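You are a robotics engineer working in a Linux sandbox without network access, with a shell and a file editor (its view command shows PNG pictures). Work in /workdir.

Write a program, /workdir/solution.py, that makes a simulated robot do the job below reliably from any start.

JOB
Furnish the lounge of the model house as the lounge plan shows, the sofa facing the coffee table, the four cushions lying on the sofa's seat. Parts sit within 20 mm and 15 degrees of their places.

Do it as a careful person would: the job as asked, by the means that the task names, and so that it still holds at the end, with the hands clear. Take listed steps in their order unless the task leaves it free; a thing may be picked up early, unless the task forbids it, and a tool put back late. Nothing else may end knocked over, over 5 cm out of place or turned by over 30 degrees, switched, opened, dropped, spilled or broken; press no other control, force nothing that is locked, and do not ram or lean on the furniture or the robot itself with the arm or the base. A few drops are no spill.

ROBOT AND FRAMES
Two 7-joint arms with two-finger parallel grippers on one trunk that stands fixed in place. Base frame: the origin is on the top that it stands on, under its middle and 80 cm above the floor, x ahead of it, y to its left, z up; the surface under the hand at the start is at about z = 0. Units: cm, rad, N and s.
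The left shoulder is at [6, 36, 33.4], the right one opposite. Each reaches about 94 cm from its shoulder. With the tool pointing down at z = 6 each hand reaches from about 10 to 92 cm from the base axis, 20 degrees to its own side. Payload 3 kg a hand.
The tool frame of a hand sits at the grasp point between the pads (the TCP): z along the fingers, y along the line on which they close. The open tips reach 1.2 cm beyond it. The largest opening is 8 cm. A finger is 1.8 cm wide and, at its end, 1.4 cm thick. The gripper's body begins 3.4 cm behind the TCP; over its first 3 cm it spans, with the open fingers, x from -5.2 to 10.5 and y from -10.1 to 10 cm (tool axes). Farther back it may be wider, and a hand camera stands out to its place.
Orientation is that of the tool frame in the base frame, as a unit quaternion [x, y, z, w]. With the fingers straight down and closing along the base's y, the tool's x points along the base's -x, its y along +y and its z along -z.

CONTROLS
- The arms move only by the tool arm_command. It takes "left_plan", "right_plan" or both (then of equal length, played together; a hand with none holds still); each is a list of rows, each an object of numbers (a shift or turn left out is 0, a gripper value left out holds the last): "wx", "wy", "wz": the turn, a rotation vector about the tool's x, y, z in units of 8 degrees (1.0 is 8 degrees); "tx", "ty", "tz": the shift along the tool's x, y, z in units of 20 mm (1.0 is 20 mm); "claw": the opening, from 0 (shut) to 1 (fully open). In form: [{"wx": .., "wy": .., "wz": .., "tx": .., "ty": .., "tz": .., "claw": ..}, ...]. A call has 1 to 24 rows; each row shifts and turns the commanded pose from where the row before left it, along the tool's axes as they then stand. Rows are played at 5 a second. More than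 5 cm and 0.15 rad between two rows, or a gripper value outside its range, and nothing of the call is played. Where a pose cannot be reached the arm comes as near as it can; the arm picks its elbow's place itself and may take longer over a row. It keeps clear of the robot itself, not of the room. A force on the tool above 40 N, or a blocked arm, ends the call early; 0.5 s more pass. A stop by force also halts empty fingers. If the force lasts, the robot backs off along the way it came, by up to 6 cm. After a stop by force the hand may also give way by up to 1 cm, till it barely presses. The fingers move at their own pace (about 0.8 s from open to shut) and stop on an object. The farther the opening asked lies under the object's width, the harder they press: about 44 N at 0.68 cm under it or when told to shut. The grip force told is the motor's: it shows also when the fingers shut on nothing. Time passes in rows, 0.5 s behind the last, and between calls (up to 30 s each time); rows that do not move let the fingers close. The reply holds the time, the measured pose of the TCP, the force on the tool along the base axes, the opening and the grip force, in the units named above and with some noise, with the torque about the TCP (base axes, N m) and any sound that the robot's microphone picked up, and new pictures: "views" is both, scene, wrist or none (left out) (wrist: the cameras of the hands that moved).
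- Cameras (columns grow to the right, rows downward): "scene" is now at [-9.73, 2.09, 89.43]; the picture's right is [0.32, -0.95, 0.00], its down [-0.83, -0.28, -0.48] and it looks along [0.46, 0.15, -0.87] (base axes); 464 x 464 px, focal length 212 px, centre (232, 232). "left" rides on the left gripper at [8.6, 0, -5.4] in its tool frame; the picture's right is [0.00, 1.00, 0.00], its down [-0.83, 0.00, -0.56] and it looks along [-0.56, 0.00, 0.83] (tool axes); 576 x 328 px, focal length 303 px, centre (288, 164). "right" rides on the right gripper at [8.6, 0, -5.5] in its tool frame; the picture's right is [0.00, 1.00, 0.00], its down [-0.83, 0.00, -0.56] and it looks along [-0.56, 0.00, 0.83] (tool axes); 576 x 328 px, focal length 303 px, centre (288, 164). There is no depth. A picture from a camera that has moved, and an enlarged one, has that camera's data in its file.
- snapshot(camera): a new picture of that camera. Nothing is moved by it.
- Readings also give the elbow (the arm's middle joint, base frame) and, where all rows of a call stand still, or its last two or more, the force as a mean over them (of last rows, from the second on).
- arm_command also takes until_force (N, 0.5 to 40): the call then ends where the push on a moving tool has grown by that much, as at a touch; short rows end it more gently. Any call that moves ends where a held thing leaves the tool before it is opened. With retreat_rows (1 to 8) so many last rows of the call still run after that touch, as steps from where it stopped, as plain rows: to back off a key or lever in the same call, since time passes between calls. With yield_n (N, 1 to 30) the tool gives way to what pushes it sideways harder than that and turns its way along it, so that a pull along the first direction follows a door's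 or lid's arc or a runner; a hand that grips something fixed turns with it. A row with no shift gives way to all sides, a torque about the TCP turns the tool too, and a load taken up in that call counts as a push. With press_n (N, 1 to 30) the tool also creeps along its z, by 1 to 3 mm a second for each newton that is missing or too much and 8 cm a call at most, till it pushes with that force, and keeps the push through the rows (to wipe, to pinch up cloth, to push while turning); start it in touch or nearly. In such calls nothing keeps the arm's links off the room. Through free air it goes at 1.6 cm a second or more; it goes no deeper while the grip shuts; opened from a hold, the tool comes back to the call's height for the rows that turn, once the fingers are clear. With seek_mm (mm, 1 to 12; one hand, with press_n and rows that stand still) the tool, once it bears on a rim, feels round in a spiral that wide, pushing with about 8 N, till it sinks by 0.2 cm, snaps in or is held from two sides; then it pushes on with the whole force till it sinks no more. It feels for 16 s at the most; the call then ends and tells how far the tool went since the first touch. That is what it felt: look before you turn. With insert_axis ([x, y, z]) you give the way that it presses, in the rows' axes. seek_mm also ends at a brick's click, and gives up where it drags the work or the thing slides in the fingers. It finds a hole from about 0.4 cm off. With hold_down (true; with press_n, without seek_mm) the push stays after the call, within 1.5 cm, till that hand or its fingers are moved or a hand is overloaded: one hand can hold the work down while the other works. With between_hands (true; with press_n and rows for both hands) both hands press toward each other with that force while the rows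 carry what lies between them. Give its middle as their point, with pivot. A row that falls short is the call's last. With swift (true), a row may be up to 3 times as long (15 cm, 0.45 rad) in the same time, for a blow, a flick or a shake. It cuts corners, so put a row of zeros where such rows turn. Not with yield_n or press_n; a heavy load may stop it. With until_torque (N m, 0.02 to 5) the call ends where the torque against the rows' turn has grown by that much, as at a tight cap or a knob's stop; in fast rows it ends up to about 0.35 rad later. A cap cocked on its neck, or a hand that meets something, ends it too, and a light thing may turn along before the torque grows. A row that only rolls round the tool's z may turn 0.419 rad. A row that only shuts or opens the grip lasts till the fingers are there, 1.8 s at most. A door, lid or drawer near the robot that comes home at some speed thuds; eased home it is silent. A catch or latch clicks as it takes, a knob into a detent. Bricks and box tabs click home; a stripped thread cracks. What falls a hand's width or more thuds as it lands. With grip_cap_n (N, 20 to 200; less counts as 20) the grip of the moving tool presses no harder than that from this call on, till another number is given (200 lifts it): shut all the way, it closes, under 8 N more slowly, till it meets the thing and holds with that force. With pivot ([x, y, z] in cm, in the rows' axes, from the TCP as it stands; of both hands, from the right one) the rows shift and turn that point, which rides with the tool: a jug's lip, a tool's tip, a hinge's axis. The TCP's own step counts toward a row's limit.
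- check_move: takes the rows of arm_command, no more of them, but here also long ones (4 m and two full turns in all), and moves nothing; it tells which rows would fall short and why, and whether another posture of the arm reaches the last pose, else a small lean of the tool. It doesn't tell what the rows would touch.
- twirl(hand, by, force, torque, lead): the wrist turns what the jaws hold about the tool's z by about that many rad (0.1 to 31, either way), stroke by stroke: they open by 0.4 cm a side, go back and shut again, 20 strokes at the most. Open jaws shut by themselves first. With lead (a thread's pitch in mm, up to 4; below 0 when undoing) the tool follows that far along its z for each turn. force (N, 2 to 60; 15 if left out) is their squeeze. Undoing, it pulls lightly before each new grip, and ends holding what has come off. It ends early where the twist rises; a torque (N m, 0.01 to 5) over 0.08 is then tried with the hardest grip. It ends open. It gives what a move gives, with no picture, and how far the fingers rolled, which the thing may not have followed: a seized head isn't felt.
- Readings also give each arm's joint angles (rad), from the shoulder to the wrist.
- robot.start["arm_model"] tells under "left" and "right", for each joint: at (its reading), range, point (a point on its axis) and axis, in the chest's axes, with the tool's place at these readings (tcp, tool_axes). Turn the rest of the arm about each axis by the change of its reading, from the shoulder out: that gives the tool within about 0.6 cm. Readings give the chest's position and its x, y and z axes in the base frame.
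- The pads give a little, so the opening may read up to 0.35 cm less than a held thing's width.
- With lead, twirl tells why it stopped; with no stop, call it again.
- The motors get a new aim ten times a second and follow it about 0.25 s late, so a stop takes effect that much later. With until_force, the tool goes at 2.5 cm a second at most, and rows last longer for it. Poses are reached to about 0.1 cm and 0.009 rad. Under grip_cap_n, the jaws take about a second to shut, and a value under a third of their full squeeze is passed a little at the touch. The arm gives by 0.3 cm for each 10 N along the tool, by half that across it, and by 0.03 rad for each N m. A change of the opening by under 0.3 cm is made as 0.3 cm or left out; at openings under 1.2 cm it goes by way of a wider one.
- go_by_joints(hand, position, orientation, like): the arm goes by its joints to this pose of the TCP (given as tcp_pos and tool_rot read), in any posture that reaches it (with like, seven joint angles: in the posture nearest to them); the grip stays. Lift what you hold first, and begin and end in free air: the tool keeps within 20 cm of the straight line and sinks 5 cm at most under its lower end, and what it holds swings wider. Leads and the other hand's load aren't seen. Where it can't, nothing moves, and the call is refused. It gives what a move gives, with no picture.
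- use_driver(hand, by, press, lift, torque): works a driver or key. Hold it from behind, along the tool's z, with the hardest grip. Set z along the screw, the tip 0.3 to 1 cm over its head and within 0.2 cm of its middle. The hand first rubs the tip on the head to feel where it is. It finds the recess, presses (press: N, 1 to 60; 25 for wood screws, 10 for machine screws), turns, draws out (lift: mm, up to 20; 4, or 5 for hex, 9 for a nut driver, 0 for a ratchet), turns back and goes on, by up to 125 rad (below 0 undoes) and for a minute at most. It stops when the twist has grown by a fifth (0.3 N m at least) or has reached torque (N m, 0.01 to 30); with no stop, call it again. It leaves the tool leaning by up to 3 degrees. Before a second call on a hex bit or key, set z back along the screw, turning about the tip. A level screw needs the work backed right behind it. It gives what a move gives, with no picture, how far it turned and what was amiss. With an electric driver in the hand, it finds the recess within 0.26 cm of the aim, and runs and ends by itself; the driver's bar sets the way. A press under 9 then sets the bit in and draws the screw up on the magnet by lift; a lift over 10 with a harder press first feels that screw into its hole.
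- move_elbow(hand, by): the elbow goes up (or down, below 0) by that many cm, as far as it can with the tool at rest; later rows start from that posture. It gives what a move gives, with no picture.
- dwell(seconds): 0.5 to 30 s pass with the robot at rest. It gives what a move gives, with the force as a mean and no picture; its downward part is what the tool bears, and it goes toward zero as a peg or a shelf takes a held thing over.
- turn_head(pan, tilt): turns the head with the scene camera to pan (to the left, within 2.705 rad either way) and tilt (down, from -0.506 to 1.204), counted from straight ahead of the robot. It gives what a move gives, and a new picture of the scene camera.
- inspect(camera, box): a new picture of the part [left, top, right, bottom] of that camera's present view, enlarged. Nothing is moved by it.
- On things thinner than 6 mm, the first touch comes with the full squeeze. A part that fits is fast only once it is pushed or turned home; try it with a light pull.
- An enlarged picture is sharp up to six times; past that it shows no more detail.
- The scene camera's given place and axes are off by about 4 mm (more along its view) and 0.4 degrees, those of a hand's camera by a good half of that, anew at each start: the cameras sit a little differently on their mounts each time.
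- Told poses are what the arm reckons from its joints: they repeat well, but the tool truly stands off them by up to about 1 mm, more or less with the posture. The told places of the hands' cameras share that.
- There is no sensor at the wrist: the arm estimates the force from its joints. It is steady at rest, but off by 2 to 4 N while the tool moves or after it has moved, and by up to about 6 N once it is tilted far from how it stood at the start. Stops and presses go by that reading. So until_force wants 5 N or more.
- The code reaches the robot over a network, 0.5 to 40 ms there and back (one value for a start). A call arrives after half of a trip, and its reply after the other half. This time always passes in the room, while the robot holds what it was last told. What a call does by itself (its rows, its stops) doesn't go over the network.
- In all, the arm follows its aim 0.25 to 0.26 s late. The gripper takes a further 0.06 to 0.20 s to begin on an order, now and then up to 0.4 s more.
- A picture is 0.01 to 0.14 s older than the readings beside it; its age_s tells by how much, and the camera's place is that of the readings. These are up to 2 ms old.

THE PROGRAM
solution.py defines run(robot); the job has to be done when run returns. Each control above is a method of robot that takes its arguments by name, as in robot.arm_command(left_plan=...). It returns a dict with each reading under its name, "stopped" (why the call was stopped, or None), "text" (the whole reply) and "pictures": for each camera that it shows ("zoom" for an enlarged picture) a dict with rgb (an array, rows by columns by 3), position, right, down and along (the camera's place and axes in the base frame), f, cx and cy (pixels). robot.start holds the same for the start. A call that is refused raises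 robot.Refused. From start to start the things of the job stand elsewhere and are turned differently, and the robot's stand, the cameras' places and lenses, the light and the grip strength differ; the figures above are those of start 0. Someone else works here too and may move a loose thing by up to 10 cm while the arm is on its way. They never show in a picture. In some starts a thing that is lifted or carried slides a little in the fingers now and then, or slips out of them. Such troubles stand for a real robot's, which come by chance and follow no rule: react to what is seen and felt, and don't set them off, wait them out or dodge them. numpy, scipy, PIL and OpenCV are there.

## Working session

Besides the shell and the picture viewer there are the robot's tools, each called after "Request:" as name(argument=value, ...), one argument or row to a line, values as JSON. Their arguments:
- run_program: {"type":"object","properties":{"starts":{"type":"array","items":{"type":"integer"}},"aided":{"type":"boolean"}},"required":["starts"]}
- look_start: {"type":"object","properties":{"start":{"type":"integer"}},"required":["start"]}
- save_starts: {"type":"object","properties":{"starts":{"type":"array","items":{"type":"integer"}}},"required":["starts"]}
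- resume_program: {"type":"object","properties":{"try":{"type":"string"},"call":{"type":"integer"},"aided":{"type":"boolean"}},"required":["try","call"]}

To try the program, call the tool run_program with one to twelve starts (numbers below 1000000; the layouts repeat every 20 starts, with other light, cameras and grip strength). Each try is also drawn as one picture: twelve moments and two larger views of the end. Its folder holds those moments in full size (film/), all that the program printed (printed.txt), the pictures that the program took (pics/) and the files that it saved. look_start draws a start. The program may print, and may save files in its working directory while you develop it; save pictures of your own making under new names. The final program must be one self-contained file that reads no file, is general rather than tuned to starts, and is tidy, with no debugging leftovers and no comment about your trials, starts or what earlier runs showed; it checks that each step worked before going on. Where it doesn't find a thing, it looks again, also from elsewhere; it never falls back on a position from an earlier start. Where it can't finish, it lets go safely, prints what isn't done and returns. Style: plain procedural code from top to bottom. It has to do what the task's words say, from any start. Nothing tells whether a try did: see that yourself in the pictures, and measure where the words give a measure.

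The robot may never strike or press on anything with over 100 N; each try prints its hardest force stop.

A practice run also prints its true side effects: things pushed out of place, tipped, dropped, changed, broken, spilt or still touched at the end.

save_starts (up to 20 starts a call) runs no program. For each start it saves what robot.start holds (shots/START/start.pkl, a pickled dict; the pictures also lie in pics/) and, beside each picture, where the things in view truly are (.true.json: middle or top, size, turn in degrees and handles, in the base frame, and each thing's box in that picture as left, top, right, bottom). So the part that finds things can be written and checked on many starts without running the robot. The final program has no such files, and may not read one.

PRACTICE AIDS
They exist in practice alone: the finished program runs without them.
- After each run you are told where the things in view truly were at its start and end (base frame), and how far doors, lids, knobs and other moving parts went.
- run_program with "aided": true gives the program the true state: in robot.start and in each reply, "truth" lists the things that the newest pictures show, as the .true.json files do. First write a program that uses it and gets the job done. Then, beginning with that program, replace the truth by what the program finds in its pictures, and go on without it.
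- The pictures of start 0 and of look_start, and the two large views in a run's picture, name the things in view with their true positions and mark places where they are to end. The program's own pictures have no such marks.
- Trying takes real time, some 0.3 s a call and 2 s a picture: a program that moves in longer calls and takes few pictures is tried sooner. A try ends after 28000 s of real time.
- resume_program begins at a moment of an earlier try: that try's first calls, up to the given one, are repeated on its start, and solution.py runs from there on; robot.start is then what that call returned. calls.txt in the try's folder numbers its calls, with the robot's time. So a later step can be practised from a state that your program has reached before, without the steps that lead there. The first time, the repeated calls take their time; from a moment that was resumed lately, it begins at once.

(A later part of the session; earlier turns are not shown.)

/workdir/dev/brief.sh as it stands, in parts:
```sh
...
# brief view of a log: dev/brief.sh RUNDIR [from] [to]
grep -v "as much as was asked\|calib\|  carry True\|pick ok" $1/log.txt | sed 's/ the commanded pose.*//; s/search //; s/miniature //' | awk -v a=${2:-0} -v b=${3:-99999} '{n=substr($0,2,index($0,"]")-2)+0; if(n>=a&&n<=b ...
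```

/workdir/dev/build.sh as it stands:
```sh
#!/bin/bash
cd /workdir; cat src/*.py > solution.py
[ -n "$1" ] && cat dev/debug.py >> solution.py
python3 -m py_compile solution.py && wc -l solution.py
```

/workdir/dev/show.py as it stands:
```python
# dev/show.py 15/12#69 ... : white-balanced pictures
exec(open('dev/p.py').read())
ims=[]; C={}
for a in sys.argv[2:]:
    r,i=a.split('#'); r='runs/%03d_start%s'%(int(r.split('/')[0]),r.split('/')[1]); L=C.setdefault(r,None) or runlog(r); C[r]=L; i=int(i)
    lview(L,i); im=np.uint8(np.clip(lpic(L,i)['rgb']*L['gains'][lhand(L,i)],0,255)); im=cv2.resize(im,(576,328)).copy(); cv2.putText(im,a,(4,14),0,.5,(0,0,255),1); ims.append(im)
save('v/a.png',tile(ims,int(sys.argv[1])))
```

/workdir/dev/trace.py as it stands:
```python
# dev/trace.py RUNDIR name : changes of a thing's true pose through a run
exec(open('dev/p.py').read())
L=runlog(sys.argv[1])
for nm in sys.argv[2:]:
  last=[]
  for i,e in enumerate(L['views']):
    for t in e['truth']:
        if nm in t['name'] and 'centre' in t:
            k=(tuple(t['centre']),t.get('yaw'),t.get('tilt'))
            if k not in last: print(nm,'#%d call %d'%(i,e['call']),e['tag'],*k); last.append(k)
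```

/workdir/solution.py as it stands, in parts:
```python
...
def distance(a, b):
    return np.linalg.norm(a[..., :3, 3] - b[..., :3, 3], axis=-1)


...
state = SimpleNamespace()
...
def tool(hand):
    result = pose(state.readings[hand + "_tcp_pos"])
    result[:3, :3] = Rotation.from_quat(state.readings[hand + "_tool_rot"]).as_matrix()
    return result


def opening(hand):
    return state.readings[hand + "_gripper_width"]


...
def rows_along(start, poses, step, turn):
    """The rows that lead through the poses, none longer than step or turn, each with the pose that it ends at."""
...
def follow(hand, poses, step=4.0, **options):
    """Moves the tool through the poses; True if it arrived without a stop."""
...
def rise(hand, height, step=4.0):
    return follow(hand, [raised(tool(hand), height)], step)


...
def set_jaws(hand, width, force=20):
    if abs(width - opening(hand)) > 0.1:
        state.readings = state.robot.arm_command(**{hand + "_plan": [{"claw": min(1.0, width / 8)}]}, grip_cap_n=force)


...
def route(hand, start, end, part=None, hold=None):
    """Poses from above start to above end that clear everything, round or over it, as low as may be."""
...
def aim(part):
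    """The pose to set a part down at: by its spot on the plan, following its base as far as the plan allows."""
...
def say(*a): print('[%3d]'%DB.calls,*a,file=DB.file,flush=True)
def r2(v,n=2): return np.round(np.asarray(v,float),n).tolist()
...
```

View /workdir/v/a.png

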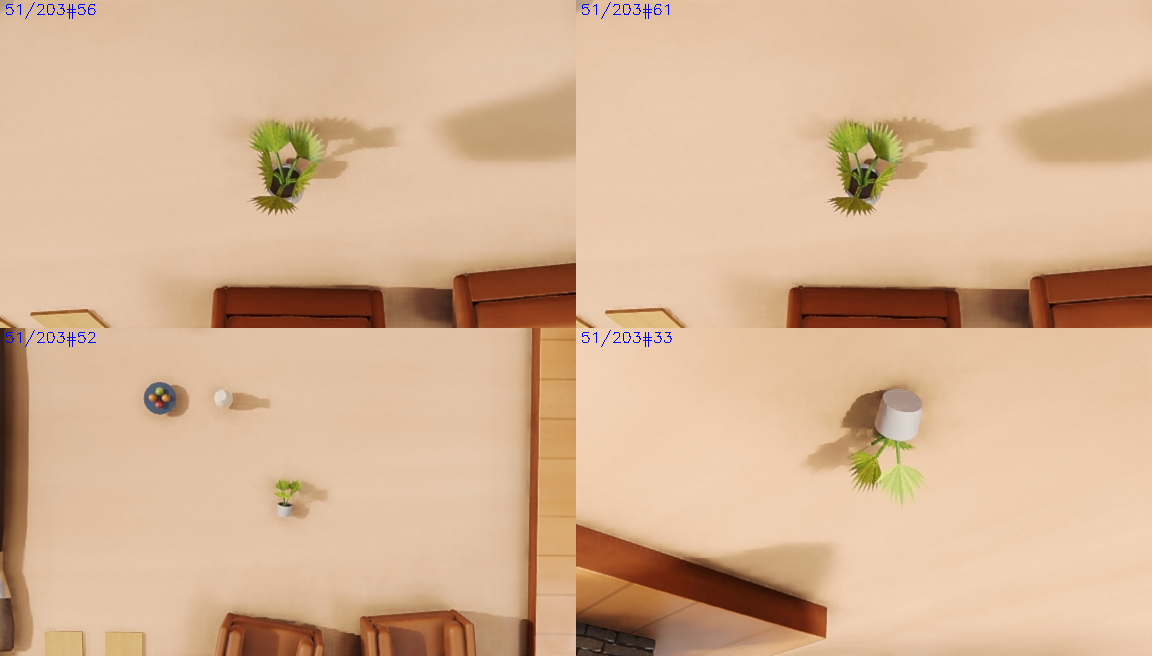

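```bash
cd /workdir && cat > dev/inject3.py <<'E'

# ======== practice only: drop parts on the way
_carry=carry; DROP=['lamp','coffee table','front grey cushion','console','palm','palm']
def carry(part,hand,hold,target):
    if part.name not in DROP or distance(target,aim(part))>1: return _carry(part,hand,hold,target)
    rng=np.random.default_rng(int(abs(tool(hand)[0,3]*100)))
    path=route(hand,tool(hand),target@hold,part,hold)
    k=max(2,int(len(path)*rng.uniform(.1,.9)))
    DROP.remove(part.name); rise(hand,1.2,.5); follow(hand,path[:k],2.0)
    rows=[r for r,_ in rows_along(tool(hand),path[min(k,len(path)-1):k+2],2.0,4.2)][:3]
    for r in rows: r['claw']=min(1,(part.kind.width+.8)/8)
    state.readings=state.robot.arm_command(**{hand+'_plan':rows}); set_jaws(hand,0)
    say('  INJECTED DROP',part.name,'at',r2(tool(hand)[:3,3],1),'w',opening(hand))
    return False
E
dev/build.sh debug && cat dev/inject3.py >> solution.py && python3 -m py_compile solution.py
```

```text
1330 solution.py
```

Request:
run_program(
  starts=[180,181,189,191,194,198],
  aided=true,
)

```text
start 180: the program ran to its end; ended at 1218 s after 749 calls; force stops 0; side effects: none; picture: runs/052_start180/film.png
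truly, at the start (base frame, cm): miniature grey sofa middle [30.0, 48.0, 3.2], turned 0.0 degrees; miniature console table middle [37.3, 5.3, 1.9], turned -90.0 degrees; miniature floor lamp middle [33.0, -1.8, 4.2], turned -157.0 degrees; miniature coffee table middle [39.2, -7.4, 1.1], turned 11.0 degrees; miniature box tree middle [59.7, 36.3, 12.8], turned -90.0 degrees; model house middle [45.0, 46.0, 20.6], turned -90.0 degrees; miniature log middle [58.9, 37.8, 4.7], turned -90.0 degrees; miniature log middle [58.7, 37.0, 4.4], turned -90.0 degrees; miniature log middle [59.0, 38.5, 4.4], turned -90.0 degrees; miniature log middle [58.7, 38.4, 3.5], turned -90.0 degrees; miniature log middle [59.0, 36.5, 3.4], turned -90.0 degrees; miniature log middle [58.9, 39.0, 3.4], turned -90.0 degrees; keep box lid middle [65.6, -15.0, 5.9], turned to -0.0 degrees (shut 0.0, open 105.0); miniature armchair middle [48.0, -4.5, 1.8], turned -10.0 degrees; floor veneer strip middle [52.3, -11.7, 0.1], turned 4.0 degrees; wooden keep box middle [66.0, -15.0, 2.8], turned -90.0 degrees
truly, at the end (base frame, cm): miniature grey sofa middle [44.0, 35.5, 3.2], turned -90.0 degrees; miniature cushion middle [49.7, 36.8, 3.7], turned 0.0 degrees; miniature cushion middle [41.6, 37.1, 3.7], turned 91.0 degrees; miniature cushion middle [45.7, 36.9, 3.7], turned 180.0 degrees; miniature cushion middle [37.8, 36.8, 3.7], turned -91.0 degrees; miniature console table middle [43.7, 29.2, 3.1], turned -90.0 degrees; miniature potted palm middle [47.1, 29.3, 6.0], turned -90.0 degrees; miniature floor lamp middle [54.1, 29.1, 5.4], turned -90.0 degrees; miniature coffee table middle [43.9, 44.0, 2.3], turned 90.0 degrees
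truly, parts that move: keep box lid turns from 0 (shut) to 105 (open) degrees: -0 at the start, -0 to -0 on the way, -0 at the end; curing box door turns from 0 (shut) to 115 (open) degrees: 0 at the start, 0 to 0 on the way, 0 at the end; miniature lamp switch slides from 0 (shut) to 4 (open) mm: 0 at the start, 0 to 0 on the way, 0 at the end
The lamp slipped out of the fingers.
The coffee table slipped out of the fingers.
The fingers didn't get hold of the coffee table.
The front grey cushion slipped out of the fingers.
The console slipped out of the fingers.
The palm slipped out of the fingers.
The palm slipped out of the fingers.
The lounge is furnished as the plan shows.

start 181: the program ran to its end; ended at 4056 s after 2625 calls; force stops 0; side effects: none; picture: runs/052_start181/film.png
truly, at the start (base frame, cm): miniature grey sofa middle [30.0, 28.0, 3.2], turned 0.0 degrees; miniature cushion middle [42.5, -31.7, 0.4], turned -59.0 degrees; miniature console table middle [35.3, -15.0, 1.9], turned -88.0 degrees; miniature potted palm middle [47.0, -30.7, 1.1], turned 5.0 degrees; miniature floor lamp middle [41.4, -27.3, 4.2], turned -176.0 degrees; miniature coffee table middle [38.8, -21.9, 1.1], turned -77.0 degrees; miniature box tree middle [59.7, 16.3, 12.8], turned -90.0 degrees; miniature log middle [58.9, 17.8, 4.7], turned -90.0 degrees; miniature log middle [58.7, 17.0, 4.4], turned -90.0 degrees; miniature log middle [59.0, 18.5, 4.4], turned -90.0 degrees; miniature log middle [59.0, 16.5, 3.4], turned -90.0 degrees; miniature log middle [58.7, 18.4, 3.5], turned -90.0 degrees; miniature log middle [58.7, 17.7, 3.4], turned -90.0 degrees; model house middle [45.0, 26.0, 20.6], turned -90.0 degrees; miniature log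 middle [58.9, 19.0, 3.4], turned -90.0 degrees; miniature armchair middle [48.0, -24.5, 1.8], turned -10.0 degrees
truly, at the end (base frame, cm): miniature grey sofa middle [44.1, 15.7, 3.2], turned -90.0 degrees; miniature cushion middle [49.9, 17.3, 3.7], turned -89.0 degrees; miniature cushion middle [46.0, 17.0, 3.7], turned 0.0 degrees; miniature cushion middle [41.7, 17.3, 3.7], turned -90.0 degrees; miniature cushion middle [38.2, 17.2, 3.7], turned -180.0 degrees; miniature console table middle [43.2, 0.7, 2.4], turned -7.0 degrees; miniature potted palm middle [47.0, -30.7, 1.1], turned 5.0 degrees; miniature floor lamp middle [54.6, 9.0, 5.4], turned -90.0 degrees; miniature coffee table middle [44.0, 24.1, 2.3], turned 90.0 degrees
truly, parts that move: keep box lid turns from 0 (shut) to 105 (open) degrees: -0 at the start, -0 to -0 on the way, -0 at the end; engraver hood turns from 0 (shut) to 135 (open) degrees: -0 at the start, -0 to -0 on the way, -0 at the end; right work clamp turns from 0 (shut) to 90 (open) degrees: 90 at the start, 90 to 90 on the way, 90 at the end; curing box door turns from 0 (shut) to 115 (open) degrees: 0 at the start, 0 to 0 on the way, 0 at the end; miniature lamp switch slides from 0 (shut) to 4 (open) mm: 0 at the start, 0 to 0 on the way, 0 at the end
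The lamp slipped out of the fingers.
The coffee table slipped out of the fingers.
The front grey cushion slipped out of the fingers.
The console slipped out of the fingers.
The fingers didn't get hold of the back blue cushion.
The fingers didn't get hold of the back blue cushion.
The fingers didn't get hold of the back blue cushion.
The fingers didn't get hold of the lamp.
The fingers didn't get hold of the lamp.
The fingers didn't get hold of the lamp.
The fingers didn't get hold of the lamp.
The fingers didn't get hold of the lamp.
The fingers didn't get hold of the lamp.
The fingers didn't get hold of the lamp.
The fingers didn't get hold of the console.
The fingers didn't get hold of the console.
The fingers didn't get hold of the console.
The fingers didn't get hold of the console.
The fingers didn't get hold of the console.
The fingers didn't get hold of the console.
The fingers didn't get hold of the console.
The fingers didn't get hold of the console.
The fingers didn't get hold of the console.
The fingers didn't get hold of the console.
The fingers didn't get hold of the console.
The console isn't seen where it was.
The fingers didn't get hold of the console.
Not done: console, palm

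start 189: the program ran to its end; ended at 1677 s after 988 calls; force stops 0; side effects: none; picture: runs/052_start189/film.png
truly, at the start (base frame, cm): miniature grey sofa middle [25.0, 53.0, 3.2], turned 0.0 degrees; miniature console table middle [30.8, 10.3, 1.9], turned -94.0 degrees; miniature floor lamp middle [20.6, 12.0, 4.2], turned 78.0 degrees; miniature coffee table middle [33.4, 2.3, 1.1], turned 84.0 degrees; miniature box tree middle [54.7, 41.3, 12.8], turned -90.0 degrees; keep box lid middle [60.6, -10.0, 5.9], turned to -0.0 degrees (shut 0.0, open 105.0); miniature rug middle [57.4, 6.2, 0.1], its own corners [[50.4, 11.7, 0.1], [50.3, 1.8, 0.1], [64.2, 1.0, 0.1], [64.3, 10.8, 0.1]], 100% lying open; miniature armchair middle [43.0, 0.5, 1.8], turned -10.0 degrees; model house middle [40.0, 51.0, 20.6], turned -90.0 degrees; miniature armchair middle [42.5, 8.5, 1.8], turned 5.0 degrees; wooden keep box middle [61.0, -10.0, 2.8], turned -90.0 degrees; floor veneer strip middle [47.0, -7.5, 0.1], turned 0.0 degrees; floor veneer strip middle [47.0, -10.7, 0.1], turned 2.0 degrees; miniature log middle [53.9, 42.8, 4.7], turned -90.0 degrees; miniature log middle [54.0, 43.5, 4.4], turned -90.0 degrees; miniature log middle [53.7, 42.0, 4.4], turned -90.0 degrees
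truly, at the end (base frame, cm): miniature grey sofa middle [39.2, 40.9, 3.2], turned -90.0 degrees; miniature cushion middle [33.2, 42.3, 3.7], turned -180.0 degrees; miniature cushion middle [40.9, 42.2, 3.7], turned -90.0 degrees; miniature cushion middle [37.0, 42.2, 3.7], turned 1.0 degrees; miniature cushion middle [44.8, 42.4, 3.7], turned 0.0 degrees; miniature console table middle [39.3, 34.7, 3.1], turned -90.0 degrees; miniature potted palm middle [42.7, 34.7, 6.0], turned -92.0 degrees; miniature floor lamp middle [49.2, 34.5, 5.4], turned -88.0 degrees; miniature coffee table middle [39.0, 49.2, 2.3], turned 90.0 degrees
truly, parts that move: keep box lid turns from 0 (shut) to 105 (open) degrees: -0 at the start, -0 to -0 on the way, -0 at the end; curing box door turns from 0 (shut) to 115 (open) degrees: 0 at the start, 0 to 0 on the way, 0 at the end; miniature lamp switch slides from 0 (shut) to 4 (open) mm: 0 at the start, 0 to 0 on the way, 0 at the end
The lamp slipped out of the fingers.
The coffee table slipped out of the fingers.
The fingers didn't get hold of the back grey cushion.
The front grey cushion slipped out of the fingers.
The console slipped out of the fingers.
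The palm slipped out of the fingers.
The palm slipped out of the fingers.
The lounge is furnished as the plan shows.

start 191: the program ran to its end; ended at 3745 s after 2428 calls; force stops 2, the hardest at 40 N; side effects: none; picture: runs/052_start191/film.png
truly, at the start (base frame, cm): miniature grey sofa middle [25.0, 58.0, 3.2], turned 0.0 degrees; miniature console table middle [29.5, 15.3, 1.9], turned -105.0 degrees; miniature floor lamp middle [34.5, -5.3, 4.2], turned -74.0 degrees; miniature coffee table middle [35.0, 5.5, 1.1], turned -80.0 degrees; miniature box tree middle [54.7, 46.3, 12.8], turned -90.0 degrees; model house middle [40.0, 56.0, 20.6], turned -90.0 degrees; keep box lid middle [60.6, -5.0, 5.9], turned to -0.0 degrees (shut 0.0, open 105.0); miniature log middle [53.9, 47.8, 4.7], turned -90.0 degrees; miniature log middle [53.7, 47.0, 4.4], turned -90.0 degrees; miniature log middle [54.0, 48.5, 4.4], turned -90.0 degrees; miniature rug middle [57.4, 11.2, 0.1], its own corners [[50.4, 16.6, 0.1], [50.3, 6.8, 0.1], [64.2, 6.0, 0.1], [64.3, 15.8, 0.1]], 100% lying open; miniature log middle [53.7, 48.4, 3.5], turned -90.0 degrees; wooden keep box middle [61.0, -5.0, 2.8], turned -90.0 degrees; miniature log middle [54.0, 46.5, 3.4], turned -90.0 degrees; miniature armchair middle [43.0, 5.5, 1.8], turned -10.0 degrees; miniature log middle [53.9, 49.0, 3.4], turned -90.0 degrees
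truly, at the end (base frame, cm): miniature grey sofa middle [39.0, 45.9, 3.2], turned -90.0 degrees; miniature cushion middle [33.0, 47.0, 3.7], turned -90.0 degrees; miniature cushion middle [40.8, 47.3, 3.7], turned -180.0 degrees; miniature cushion middle [36.8, 47.2, 3.7], turned -180.0 degrees; miniature cushion middle [44.5, 47.2, 3.7], turned 0.0 degrees; miniature console table middle [38.9, 39.5, 3.1], turned 90.0 degrees; miniature potted palm middle [33.2, 4.3, 0.7], turned -124.0 degrees; miniature floor lamp middle [49.2, 39.3, 5.4], turned -91.0 degrees; miniature coffee table middle [39.3, 54.2, 2.3], turned 90.0 degrees
truly, parts that move: keep box lid turns from 0 (shut) to 105 (open) degrees: -0 at the start, -0 to -0 on the way, -0 at the end; curing box door turns from 0 (shut) to 115 (open) degrees: 0 at the start, 0 to 0 on the way, 0 at the end; miniature lamp switch slides from 0 (shut) to 4 (open) mm: 0 at the start, 0 to 0 on the way, 0 at the end
The lamp slipped out of the fingers.
The coffee table slipped out of the fingers.
The front grey cushion slipped out of the fingers.
The fingers didn't get hold of the console.
The fingers didn't get hold of the coffee table.
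The console slipped out of the fingers.
The palm slipped out of the fingers.
The fingers didn't get hold of the palm.
The fingers didn't get hold of the palm.
The palm slipped out of the fingers.
The fingers didn't get hold of the coffee table.
The fingers didn't get hold of the coffee table.
The fingers didn't get hold of the coffee table.
The palm isn't seen where it was.
The fingers didn't get hold of the palm.
The palm slipped out of the fingers.
The palm isn't seen where it was.
The palm isn't seen where it was.
The palm isn't seen where it was.
Not done: coffee table, palm

start 194: the program ran to its end; ended at 4236 s after 2613 calls; force stops 0; side effects: none; picture: runs/052_start194/film.png
truly, at the start (base frame, cm): miniature grey sofa middle [30.0, 28.0, 3.2], turned 0.0 degrees; miniature console table middle [35.4, -14.5, 1.9], turned -74.0 degrees; miniature floor lamp middle [24.5, -26.7, 4.2], turned -151.0 degrees; miniature coffee table middle [36.0, -21.5, 1.1], turned -93.0 degrees; miniature box tree middle [59.7, 16.3, 12.8], turned -90.0 degrees; keep box lid middle [65.6, -35.0, 5.9], turned to -0.0 degrees (shut 0.0, open 105.0); miniature log middle [58.9, 17.8, 4.7], turned -90.0 degrees; miniature log middle [58.7, 17.0, 4.4], turned -90.0 degrees; miniature log middle [59.0, 18.5, 4.4], turned -90.0 degrees; model house middle [45.0, 26.0, 20.6], turned -90.0 degrees; miniature log middle [58.7, 18.4, 3.5], turned -90.0 degrees; miniature armchair middle [48.0, -24.5, 1.8], turned -10.0 degrees; floor veneer strip middle [52.0, -32.5, 0.1], turned 0.0 degrees; floor veneer strip middle [52.0, -35.7, 0.1], turned 2.0 degrees; resin armchair print middle [48.5, -46.1, 2.2], turned 0.0 degrees; wooden keep box middle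 [66.0, -35.0, 2.8], turned -90.0 degrees
truly, at the end (base frame, cm): miniature grey sofa middle [44.4, 15.8, 3.2], turned -90.0 degrees; miniature cushion middle [38.2, 17.4, 3.7], turned 90.0 degrees; miniature cushion middle [46.1, 17.3, 3.7], turned 0.0 degrees; miniature cushion middle [42.7, 16.2, 3.7], turned 6.0 degrees; miniature cushion middle [49.6, 17.3, 3.7], turned -90.0 degrees; miniature console table middle [44.2, 9.7, 3.1], turned 90.0 degrees; miniature potted palm middle [42.9, 2.5, 1.8], turned -150.0 degrees; miniature floor lamp middle [54.3, 9.1, 5.4], turned -89.0 degrees; miniature coffee table middle [44.1, 24.2, 2.3], turned -90.0 degrees
truly, parts that move: keep box lid turns from 0 (shut) to 105 (open) degrees: -0 at the start, -0 to -0 on the way, -0 at the end; engraver hood turns from 0 (shut) to 135 (open) degrees: -0 at the start, -0 to -0 on the way, -0 at the end; right work clamp turns from 0 (shut) to 90 (open) degrees: 90 at the start, 90 to 90 on the way, 90 at the end; curing box door turns from 0 (shut) to 115 (open) degrees: 0 at the start, 0 to 0 on the way, 0 at the end; miniature lamp switch slides from 0 (shut) to 4 (open) mm: 0 at the start, 0 to 0 on the way, 0 at the end
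The lamp slipped out of the fingers.
The coffee table slipped out of the fingers.
The front grey cushion slipped out of the fingers.
The front grey cushion isn't seen where it was.
The console slipped out of the fingers.
The palm slipped out of the fingers.
The lamp isn't seen where it was.
The fingers didn't get hold of the front blue cushion.
The palm isn't seen where it was.
The palm slipped out of the fingers.
Not done: palm

start 198: the program ran to its end; ended at 1938 s after 1117 calls; force stops 0; side effects: none; picture: runs/052_start198/film.png
truly, at the start (base frame, cm): miniature grey sofa middle [30.0, 68.0, 3.2], turned 0.0 degrees; miniature console table middle [35.8, 24.7, 1.9], turned -85.0 degrees; miniature floor lamp middle [46.4, 9.5, 4.2], turned -177.0 degrees; miniature coffee table middle [33.3, 18.5, 1.1], turned -89.0 degrees; miniature box tree middle [59.7, 56.3, 12.8], turned -90.0 degrees; model house middle [45.0, 66.0, 20.6], turned -90.0 degrees; miniature log middle [58.7, 57.0, 4.4], turned -90.0 degrees; miniature log middle [58.9, 57.8, 4.7], turned -90.0 degrees; miniature log middle [59.0, 58.5, 4.4], turned -90.0 degrees; miniature log middle [58.7, 58.4, 3.5], turned -90.0 degrees; miniature log middle [59.0, 56.5, 3.4], turned -90.0 degrees; keep box lid middle [65.6, 5.0, 5.9], turned to -0.0 degrees (shut 0.0, open 105.0); miniature log middle [58.7, 57.7, 3.4], turned -90.0 degrees; miniature log middle [58.9, 59.0, 3.4], turned -90.0 degrees; wooden keep box middle [66.0, 5.0, 2.8], turned -90.0 degrees; resin armchair print middle [48.5, -6.1, 2.2], turned 0.0 degrees
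truly, at the end (base frame, cm): miniature grey sofa middle [44.1, 55.9, 3.2], turned -90.0 degrees; miniature cushion middle [38.0, 57.3, 3.7], turned 91.0 degrees; miniature cushion middle [41.7, 57.2, 3.7], turned 91.0 degrees; miniature cushion middle [45.7, 57.4, 3.7], turned 0.0 degrees; miniature cushion middle [49.5, 57.4, 3.7], turned 1.0 degrees; miniature console table middle [43.8, 49.6, 3.1], turned 90.0 degrees; miniature potted palm middle [47.2, 49.7, 6.0], turned -91.0 degrees; miniature floor lamp middle [54.3, 49.2, 5.4], turned -93.0 degrees; miniature coffee table middle [44.0, 64.3, 2.3], turned 90.0 degrees
truly, parts that move: keep box lid turns from 0 (shut) to 105 (open) degrees: -0 at the start, -0 to -0 on the way, -0 at the end; curing box door turns from 0 (shut) to 115 (open) degrees: 0 at the start, 0 to 0 on the way, 0 at the end; miniature lamp switch slides from 0 (shut) to 4 (open) mm: 0 at the start, 0 to 0 on the way, 0 at the end; curing time dial turns from -60 (shut) to 60 (open) degrees: -60 at the start, -60 to -60 on the way, -60 at the end; curing box start button slides from 0 (shut) to 3 (open) mm: -0 at the start, -0 to -0 on the way, -0 at the end
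The lamp slipped out of the fingers.
The coffee table slipped out of the fingers.
The front grey cushion slipped out of the fingers.
The console slipped out of the fingers.
The palm slipped out of the fingers.
The palm slipped out of the fingers.
The lounge is furnished as the plan shows.
```

```bash
cd /workdir; python3 dev/trace.py runs/052_start181 console; grep -a "plan.*console\|search.*console\|glance console\|MOVED\|INJECTED\|FAILED\|lower stop\|plan ASIDE" runs/052_start181/log.txt | awk -F'[][]' '$2+0>=520 && $2+0<=1500' | grep -av "search.*; 0\.[0-9]*; " | cut -c1-165 | head -75
```

```text
console #0 call 4 calib  (35.3, -15.0, 1.9) -88.0 0
console #29 call 100 scan  (35.3, -15.3, 1.9) -87.0 0
console #44 call 180 scan  (35.2, -15.3, 1.9) -87.0 0
console #82 call 404 scan  (38.7, -0.4, 6.7) -86.0 41
console #163 call 643 glance back blue cushion (37.7, 0.2, 6.7) -90.0 41
console #169 call 669 scan  (37.4, 0.2, 6.7) -90.0 41
console #174 call 692 scan  (37.3, 0.2, 6.7) -90.0 41
console #179 call 717 scan  (37.2, 0.2, 6.7) -91.0 41
console #248 call 920 glance back blue cushion (38.3, -8.5, 2.4) -2.0 90
console #406 call 1444 glance console (43.8, 0.7, 2.4) -7.0 90
console #702 call 2486 glance console (43.0, 0.7, 2.4) -7.0 90
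console #708 call 2524 glance console (43.2, 0.7, 2.4) -7.0 90
[553]    search console table 0.54 err -6.38,-37.16,-4.65 yaw -2 lean 47/41; 0.54
[566]    search console table 0.59 err 20.94,6.05,-3.53 yaw 83 lean 30/41; 0.53
[576]    search console table 0.52; 0.44
[576]    search PERCHED console table 0.49; 0.39
[630]   lower stop 0.03 F [1.4, 0.4, 1.8]
[637]   lower stop 0.01 F [1.7, 1.0, -0.6]
[643] MOVED back blue cushion False t=1331 clock 1068
[661]   lower stop 0.51 F [1.6, 0.3, 0.4]
[665]   pick FAILED w 8.0
[665] MOVED back blue cushion False t=1359 clock 1096
[683]   lower stop 2.10 F [2.1, -0.8, 0.9]
[687]   pick FAILED w 8.0
[687] MOVED back blue cushion False t=1386 clock 1127
[709]   lower stop 1.58 F [-0.1, 1.3, 2.6]
[713]   pick FAILED w 8.0
[713] MOVED back blue cushion False t=1424 clock 1166
[723]    search console table 0.45; 0.40
[723]    search PERCHED console table 0.51; 0.42
[746]    search PERCHED console table 0.52 err -0.69,0.21,-3.14 yaw -1 lean 0/41; 0.45
[756]    search console table 0.53 err 28.94,-46.35,-4.85 yaw 0 lean 0/41; 0.45
[776]    search console table 0.53 err 9.91,-20.43,-5.75 yaw 84 lean 90/41; 0.51
[799]    search console table 0.60 err 19.22,38.66,-3.65 yaw -86 lean 0/41; 0.56
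[810]    search console table 0.59 err 28.80,-47.04,-5.08 yaw 3 lean 97/41; 0.57
[858]    search console table 0.55 err 22.60,5.48,-3.30 yaw 89 lean 35/41; 0.48
[907]   lower stop 0.04 F [-0.7, 2.1, 0.3]
[914]   lower stop -0.01 F [-0.6, 3.4, 1.2]
[920] MOVED back blue cushion True t=1812 clock 1471
[930]    search console table 0.30; 0.29
[930]    search PERCHED console table 0.37; 0.35
[940]    search PERCHED console table 0.53 err -6.68,15.71,-0.32 yaw 1 lean 0/90; 0.36
[953]    search console table 0.59 err -0.21,0.92,0.99 yaw -82 lean 64/90; 0.51
[963]    search console table 0.73 err -0.14,-0.07,-0.25 yaw -81 lean 89/90; 0.64
[963]  plan console direct/via [262.3, 50.1] NONE
[1074]  plan ASIDE lamp direct/via [108.3, 151.4, 53.9] left ASKEW pick [34.8, -10.4, 4.2] yaw -83 lean 16 drop [40.2, -23.8, 0.8] yaw -83 lean 16
[1082]   lower stop -0.02 F [-1.0, 1.4, 2.0]
[1088]   lower stop 0.96 F [0.0, 3.7, 1.0]
[1095] MOVED lamp False t=2064 clock 1698
[1126]  plan ASIDE lamp direct/via [8.9, 158.6, 47.9] left pick [35.3, -15.8, 3.6] yaw -85 lean 51 drop [40.8, -20.0, 7.2] yaw 0 lean 48
[1133]   lower stop -0.04 F [0.3, 0.3, 0.0]
[1139]   pick FAILED w 7.97
[1139] MOVED lamp False t=2139 clock 1764
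[1247]  plan ASIDE lamp direct/via [8.5, 39.3, 41.9] left pick [35.2, -15.5, 3.8] yaw -85 lean 50 drop [39.7, -22.0, 7.2] yaw -0 lean 48
[1254]   lower stop -0.01 F [0.4, 2.2, 3.0]
[1260]   pick FAILED w 7.97
[1260] MOVED lamp False t=2294 clock 1911
[1308]   lower stop -0.05 F [-1.7, 2.1, -0.7]
[1314]   pick FAILED w 8.0
[1314] MOVED lamp False t=2383 clock 1991
[1352]   lower stop -0.01 F [-2.2, 2.5, 1.6]
[1358]   pick FAILED w 7.97
[1358] MOVED lamp False t=2456 clock 2060
[1376]   lower stop 0.06 F [-2.6, 0.2, 1.5]
[1382]   pick FAILED w 7.97
[1382] MOVED lamp False t=2506 clock 2110
[1400]   lower stop 0.02 F [-1.6, 3.2, 0.3]
[1406]   pick FAILED w 8.0
[1406] MOVED lamp False t=2557 clock 2162
[1416]    search console table 0.79 err -0.02,-0.10,-0.16 yaw -85 lean 90/90; 0.65
[1421]  plan ASIDE console direct/via [261.9, 51.2] left pick [44.6, -9.7, 3.8] yaw -83 lean 36 drop [40.2, 5.8, 4.0] yaw 52 lean 36
[1425]   glance console #405 0.86 err 0.05,0.03,-0.16 yaw -85 lean 90/90 
[1430]   lower stop 0.12 F [-1.8, 1.0, 0.4]
[1437]   lower stop 0.12 F [-1.3, -1.2, 2.4]
[1444]   glance console #406 0.82 err -0.09,-0.12,0.01 yaw 73 lean 90/90 
[1444] MOVED console False t=2620 clock 2238
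[1454]    search console table 0.77 err 0.21,-0.04,-0.27 yaw 15 lean 90/90; 0.45
[1469]  plan ASIDE lamp direct/via [112.8, 151.5, 60.0] right ASKEW pick [35.7, -10.3, 2.0] yaw 95 lean 16 drop [39.1, -21.8, 0.8] yaw 95 lean 16
[1476]   lower stop 1.89 F [2.4, -0.9, -0.5]
[1481]   pick FAILED w 7.96
[1481] MOVED lamp False t=2685 clock 2306
[1492]  plan ASIDE lamp direct/via [112.4, 152.2, 61.7] right ASKEW pick [35.6, -11.6, 1.8] yaw 95 lean 16 drop [39.3, -23.2, 0.5] yaw 95 lean 16
[1499]   lower stop 0.02 F [2.7, -0.2, -0.1]
```

```bash
cd /workdir && grep -a "" runs/052_start181/log.txt | awk -F'[][]' '($2+0>=385 && $2+0<=415) || ($2+0>=963 && $2+0<=1075)' | grep -av "search \(grey\|cushion\|coffee\|potted\)" | sed 's/the commanded pose.*//' | cut -c1-150 | head -40; echo; grep -a "plan.*console\|search.*console\|glance console\|FAILED\|lower stop\|STOP" runs/052_start181/log.txt | awk -F'[][]' '$2+0>=1560 && $2+0<=1850' | sed 's/the commanded pose.*//' | cut -c1-165 | head -36
```

```text
[389]   lower stop -0.04 F [-0.8, -0.8, 2.2]
[390]   pick ok w 2.36
[394]   INJECTED DROP console at [45.1, 3.4, 12.6] w 0.03
[399] MOVED console False t=922 clock 723
[410]  scan [40.3, 3.2, 5.0] 1.4 0 views [82, 83, 84, 85]
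[410]    search console table 0.48; 0.41
[410]    search PERCHED console table 0.53 err 4.14,7.83,-4.79 yaw 87 lean 0/41; 0.48
[963]  scan [37.9, -5.9, 4.2] 1.4 120 views [261, 262, 263, 264]
[963]    search console table 0.73 err -0.14,-0.07,-0.25 yaw -81 lean 89/90; 0.64
[963]  plan console direct/via [262.3, 50.1] NONE
[974]  scan [35.9, -12.0, 1.8] 2.0 0 views [265, 266, 267, 268]
[974]    search floor lamp 0.58 err -1.01,0.25,2.31 yaw -50 lean 99/101; 0.47
[974]    search PERCHED floor lamp 0.63 err -0.60,-0.13,1.36 yaw -52 lean 95/101; 0.49
[984]  scan [35.9, -12.0, 1.8] 1 0 views [269, 270, 271, 272]
[984]    search floor lamp 0.51 err -1.01,0.23,2.38 yaw -50 lean 98/101; 0.42
[984]    search PERCHED floor lamp 0.62 err -0.47,0.07,1.18 yaw -50 lean 98/101; 0.41
[994]  scan [35.3, -11.9, 2.9] 2.0 30 views [273, 274, 275, 276]
[994]    search floor lamp 0.59 err -0.99,-0.20,2.43 yaw -51 lean 97/101; 0.40
[994]    search PERCHED floor lamp 0.66 err -0.68,-0.04,1.56 yaw -50 lean 98/101; 0.42
[1004]  scan [35.9, -12.0, 1.8] 1 90 views [277, 278, 279, 280]
[1004]    search floor lamp 0.53 err -0.24,-0.69,2.39 yaw -51 lean 97/101; 0.46
[1004]    search PERCHED floor lamp 0.57 err -0.15,-0.50,1.76 yaw -50 lean 98/101; 0.44
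[1014]  scan [57.0, -27.0, 0.0] 1 0 views [281, 282, 283, 284]
[1024]  scan [46.0, -23.0, 0.0] 1 0 views [285, 286, 287, 288]
[1024]    search floor lamp 0.58 err 0.14,-0.63,2.50 yaw -50 lean 96/101; 0.51
[1034]  scan [35.0, -23.0, 0.0] 1 0 views [289, 290, 291, 292]
[1034]    search floor lamp 0.53 err -0.24,-0.61,2.43 yaw -50 lean 97/101; 0.51
[1044]  scan [24.0, -23.0, 0.0] 1 0 views [293, 294, 295, 296]
[1044]    search floor lamp 0.49 err 0.15,5.70,0.88 yaw 34 lean 87/101; 0.45
[1057]  scan [37.0, 16.0, 1.2] 1 0 views [297, 298, 299, 300]
[1070]  scan [36.0, -12.6, 4.2] 2.0 30 views [301, 302, 303, 304]
[1070]    search floor lamp 0.62 err -0.83,-0.14,2.19 yaw -50 lean 100/101; 0.39
[1074]  plan ASIDE lamp direct/via [108.3, 151.4, 53.9] left ASKEW pick [34.8, -10.4, 4.2] yaw -83 lean 16 drop [40.2, -23.8, 0.8] yaw -83 lean 16

[1561]    search PERCHED console table 0.65 err -0.19,0.02,-0.89 yaw 58 lean 0/90; 0.46
[1571]    search console table 0.77 err -0.04,-0.05,-0.17 yaw 60 lean 88/90; 0.72
[1575]  plan console direct/via [22.5, 34.7] left pick [48.4, -3.3, 3.8] yaw 52 lean 34 drop [44.9, 2.4, 3.4] yaw -90 lean 54
[1579]   glance console #446 0.80 err 0.20,-0.04,-0.17 yaw 60 lean 88/90 
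[1583]    STOP arm_command stopped in row 12 (left hand): the force on the tool changed by as much as was asked; 
[1583]   lower stop 1.23 F [-1.1, 2.4, 4.4]
[1588]   pick FAILED w 8.0
[1602]    search console table 0.76 err 0.18,-0.12,-0.07 yaw 60 lean 87/90; 0.37
[1603]  plan console direct/via [25.5, 34.6] left pick [48.7, -3.3, 3.9] yaw 52 lean 33 drop [44.9, 2.4, 3.4] yaw -90 lean 54
[1606]   glance console #451 0.78 err 0.11,-0.15,-0.07 yaw 59 lean 87/90 
[1611]    STOP arm_command stopped in row 6 (left hand): the force on the tool changed by as much as was asked; 
[1611]   lower stop 0.83 F [-1.2, 2.6, 0.6]
[1616]   pick FAILED w 8.0
[1630]    search console table 0.76 err 0.24,-0.02,-0.31 yaw 60 lean 91/90; 0.46
[1631]  plan console direct/via [44.6, 54.3] left pick [48.7, -3.3, 3.7] yaw 53 lean 37 drop [44.9, 2.4, 3.4] yaw -90 lean 54
[1634]   glance console #456 0.79 err 0.36,0.15,-0.31 yaw 61 lean 91/90 
[1638]    STOP arm_command stopped in row 12 (left hand): the force on the tool changed by as much as was asked; 
[1638]   lower stop 1.71 F [-0.8, 1.4, 1.4]
[1643]   pick FAILED w 7.97
[1657]    search console table 0.39; 0.31
[1657]    search PERCHED console table 0.54 err 0.01,-0.09,-0.66 yaw 55 lean 0/90; 0.37
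[1667]    search console table 0.67 err 15.34,4.52,1.20 yaw 6 lean 64/90; 0.62
[1677]    search console table 0.46; 0.45
[1677]    search PERCHED console table 0.48; 0.45
[1691]    search PERCHED console table 0.63 err -0.17,0.01,-0.85 yaw 58 lean 0/90; 0.46
[1701]    search console table 0.78 err -0.04,-0.05,-0.18 yaw 59 lean 88/90; 0.71
[1705]  plan console direct/via [41.0, 43.5] left pick [48.4, -3.3, 3.8] yaw 52 lean 34 drop [44.9, 2.4, 3.4] yaw -90 lean 54
[1709]   glance console #477 0.81 err 0.20,-0.04,-0.18 yaw 59 lean 88/90 
[1713]    STOP arm_command stopped in row 11 (left hand): the force on the tool changed by as much as was asked; 
[1713]   lower stop 1.27 F [-0.8, 2.5, 3.3]
[1718]   pick FAILED w 7.96
[1764]   lower stop 0.01 F [2.6, -1.6, -0.5]
[1772]    STOP arm_command stopped in row 13 (right hand): the force on the tool changed by as much as was asked; 
[1772]   lower stop 0.33 F [4.7, -0.9, -2.8]
[1801]   lower stop -0.07 F [2.2, -0.1, 0.5]
[1808]   lower stop 0.33 F [2.0, 0.1, 5.6]
```

```bash
cd /workdir && python3 dev/show.py 3 52/181#82 52/181#446 52/181#451 52/181#447 52/181#442 52/181#265; python3 dev/trace.py runs/052_start181 lamp | head -8
```

```text
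lamp #0 call 4 calib  (41.4, -27.3, 4.2) -176.0 0
lamp #0 call 4 calib  (46.8, 84.8, 12.0) None None
lamp #24 call 72 scan  (41.5, -26.0, 0.3) None None
lamp #29 call 100 scan  (34.9, -12.9, 3.4) 161.0 110
lamp #39 call 149 scan  (36.0, -16.7, 4.2) None None
lamp #44 call 180 scan  (34.8, -12.9, 3.4) 168.0 111
lamp #44 call 180 scan  (36.0, -16.8, 4.2) None None
lamp #82 call 404 scan  (35.9, -12.6, 1.6) -123.0 101
```

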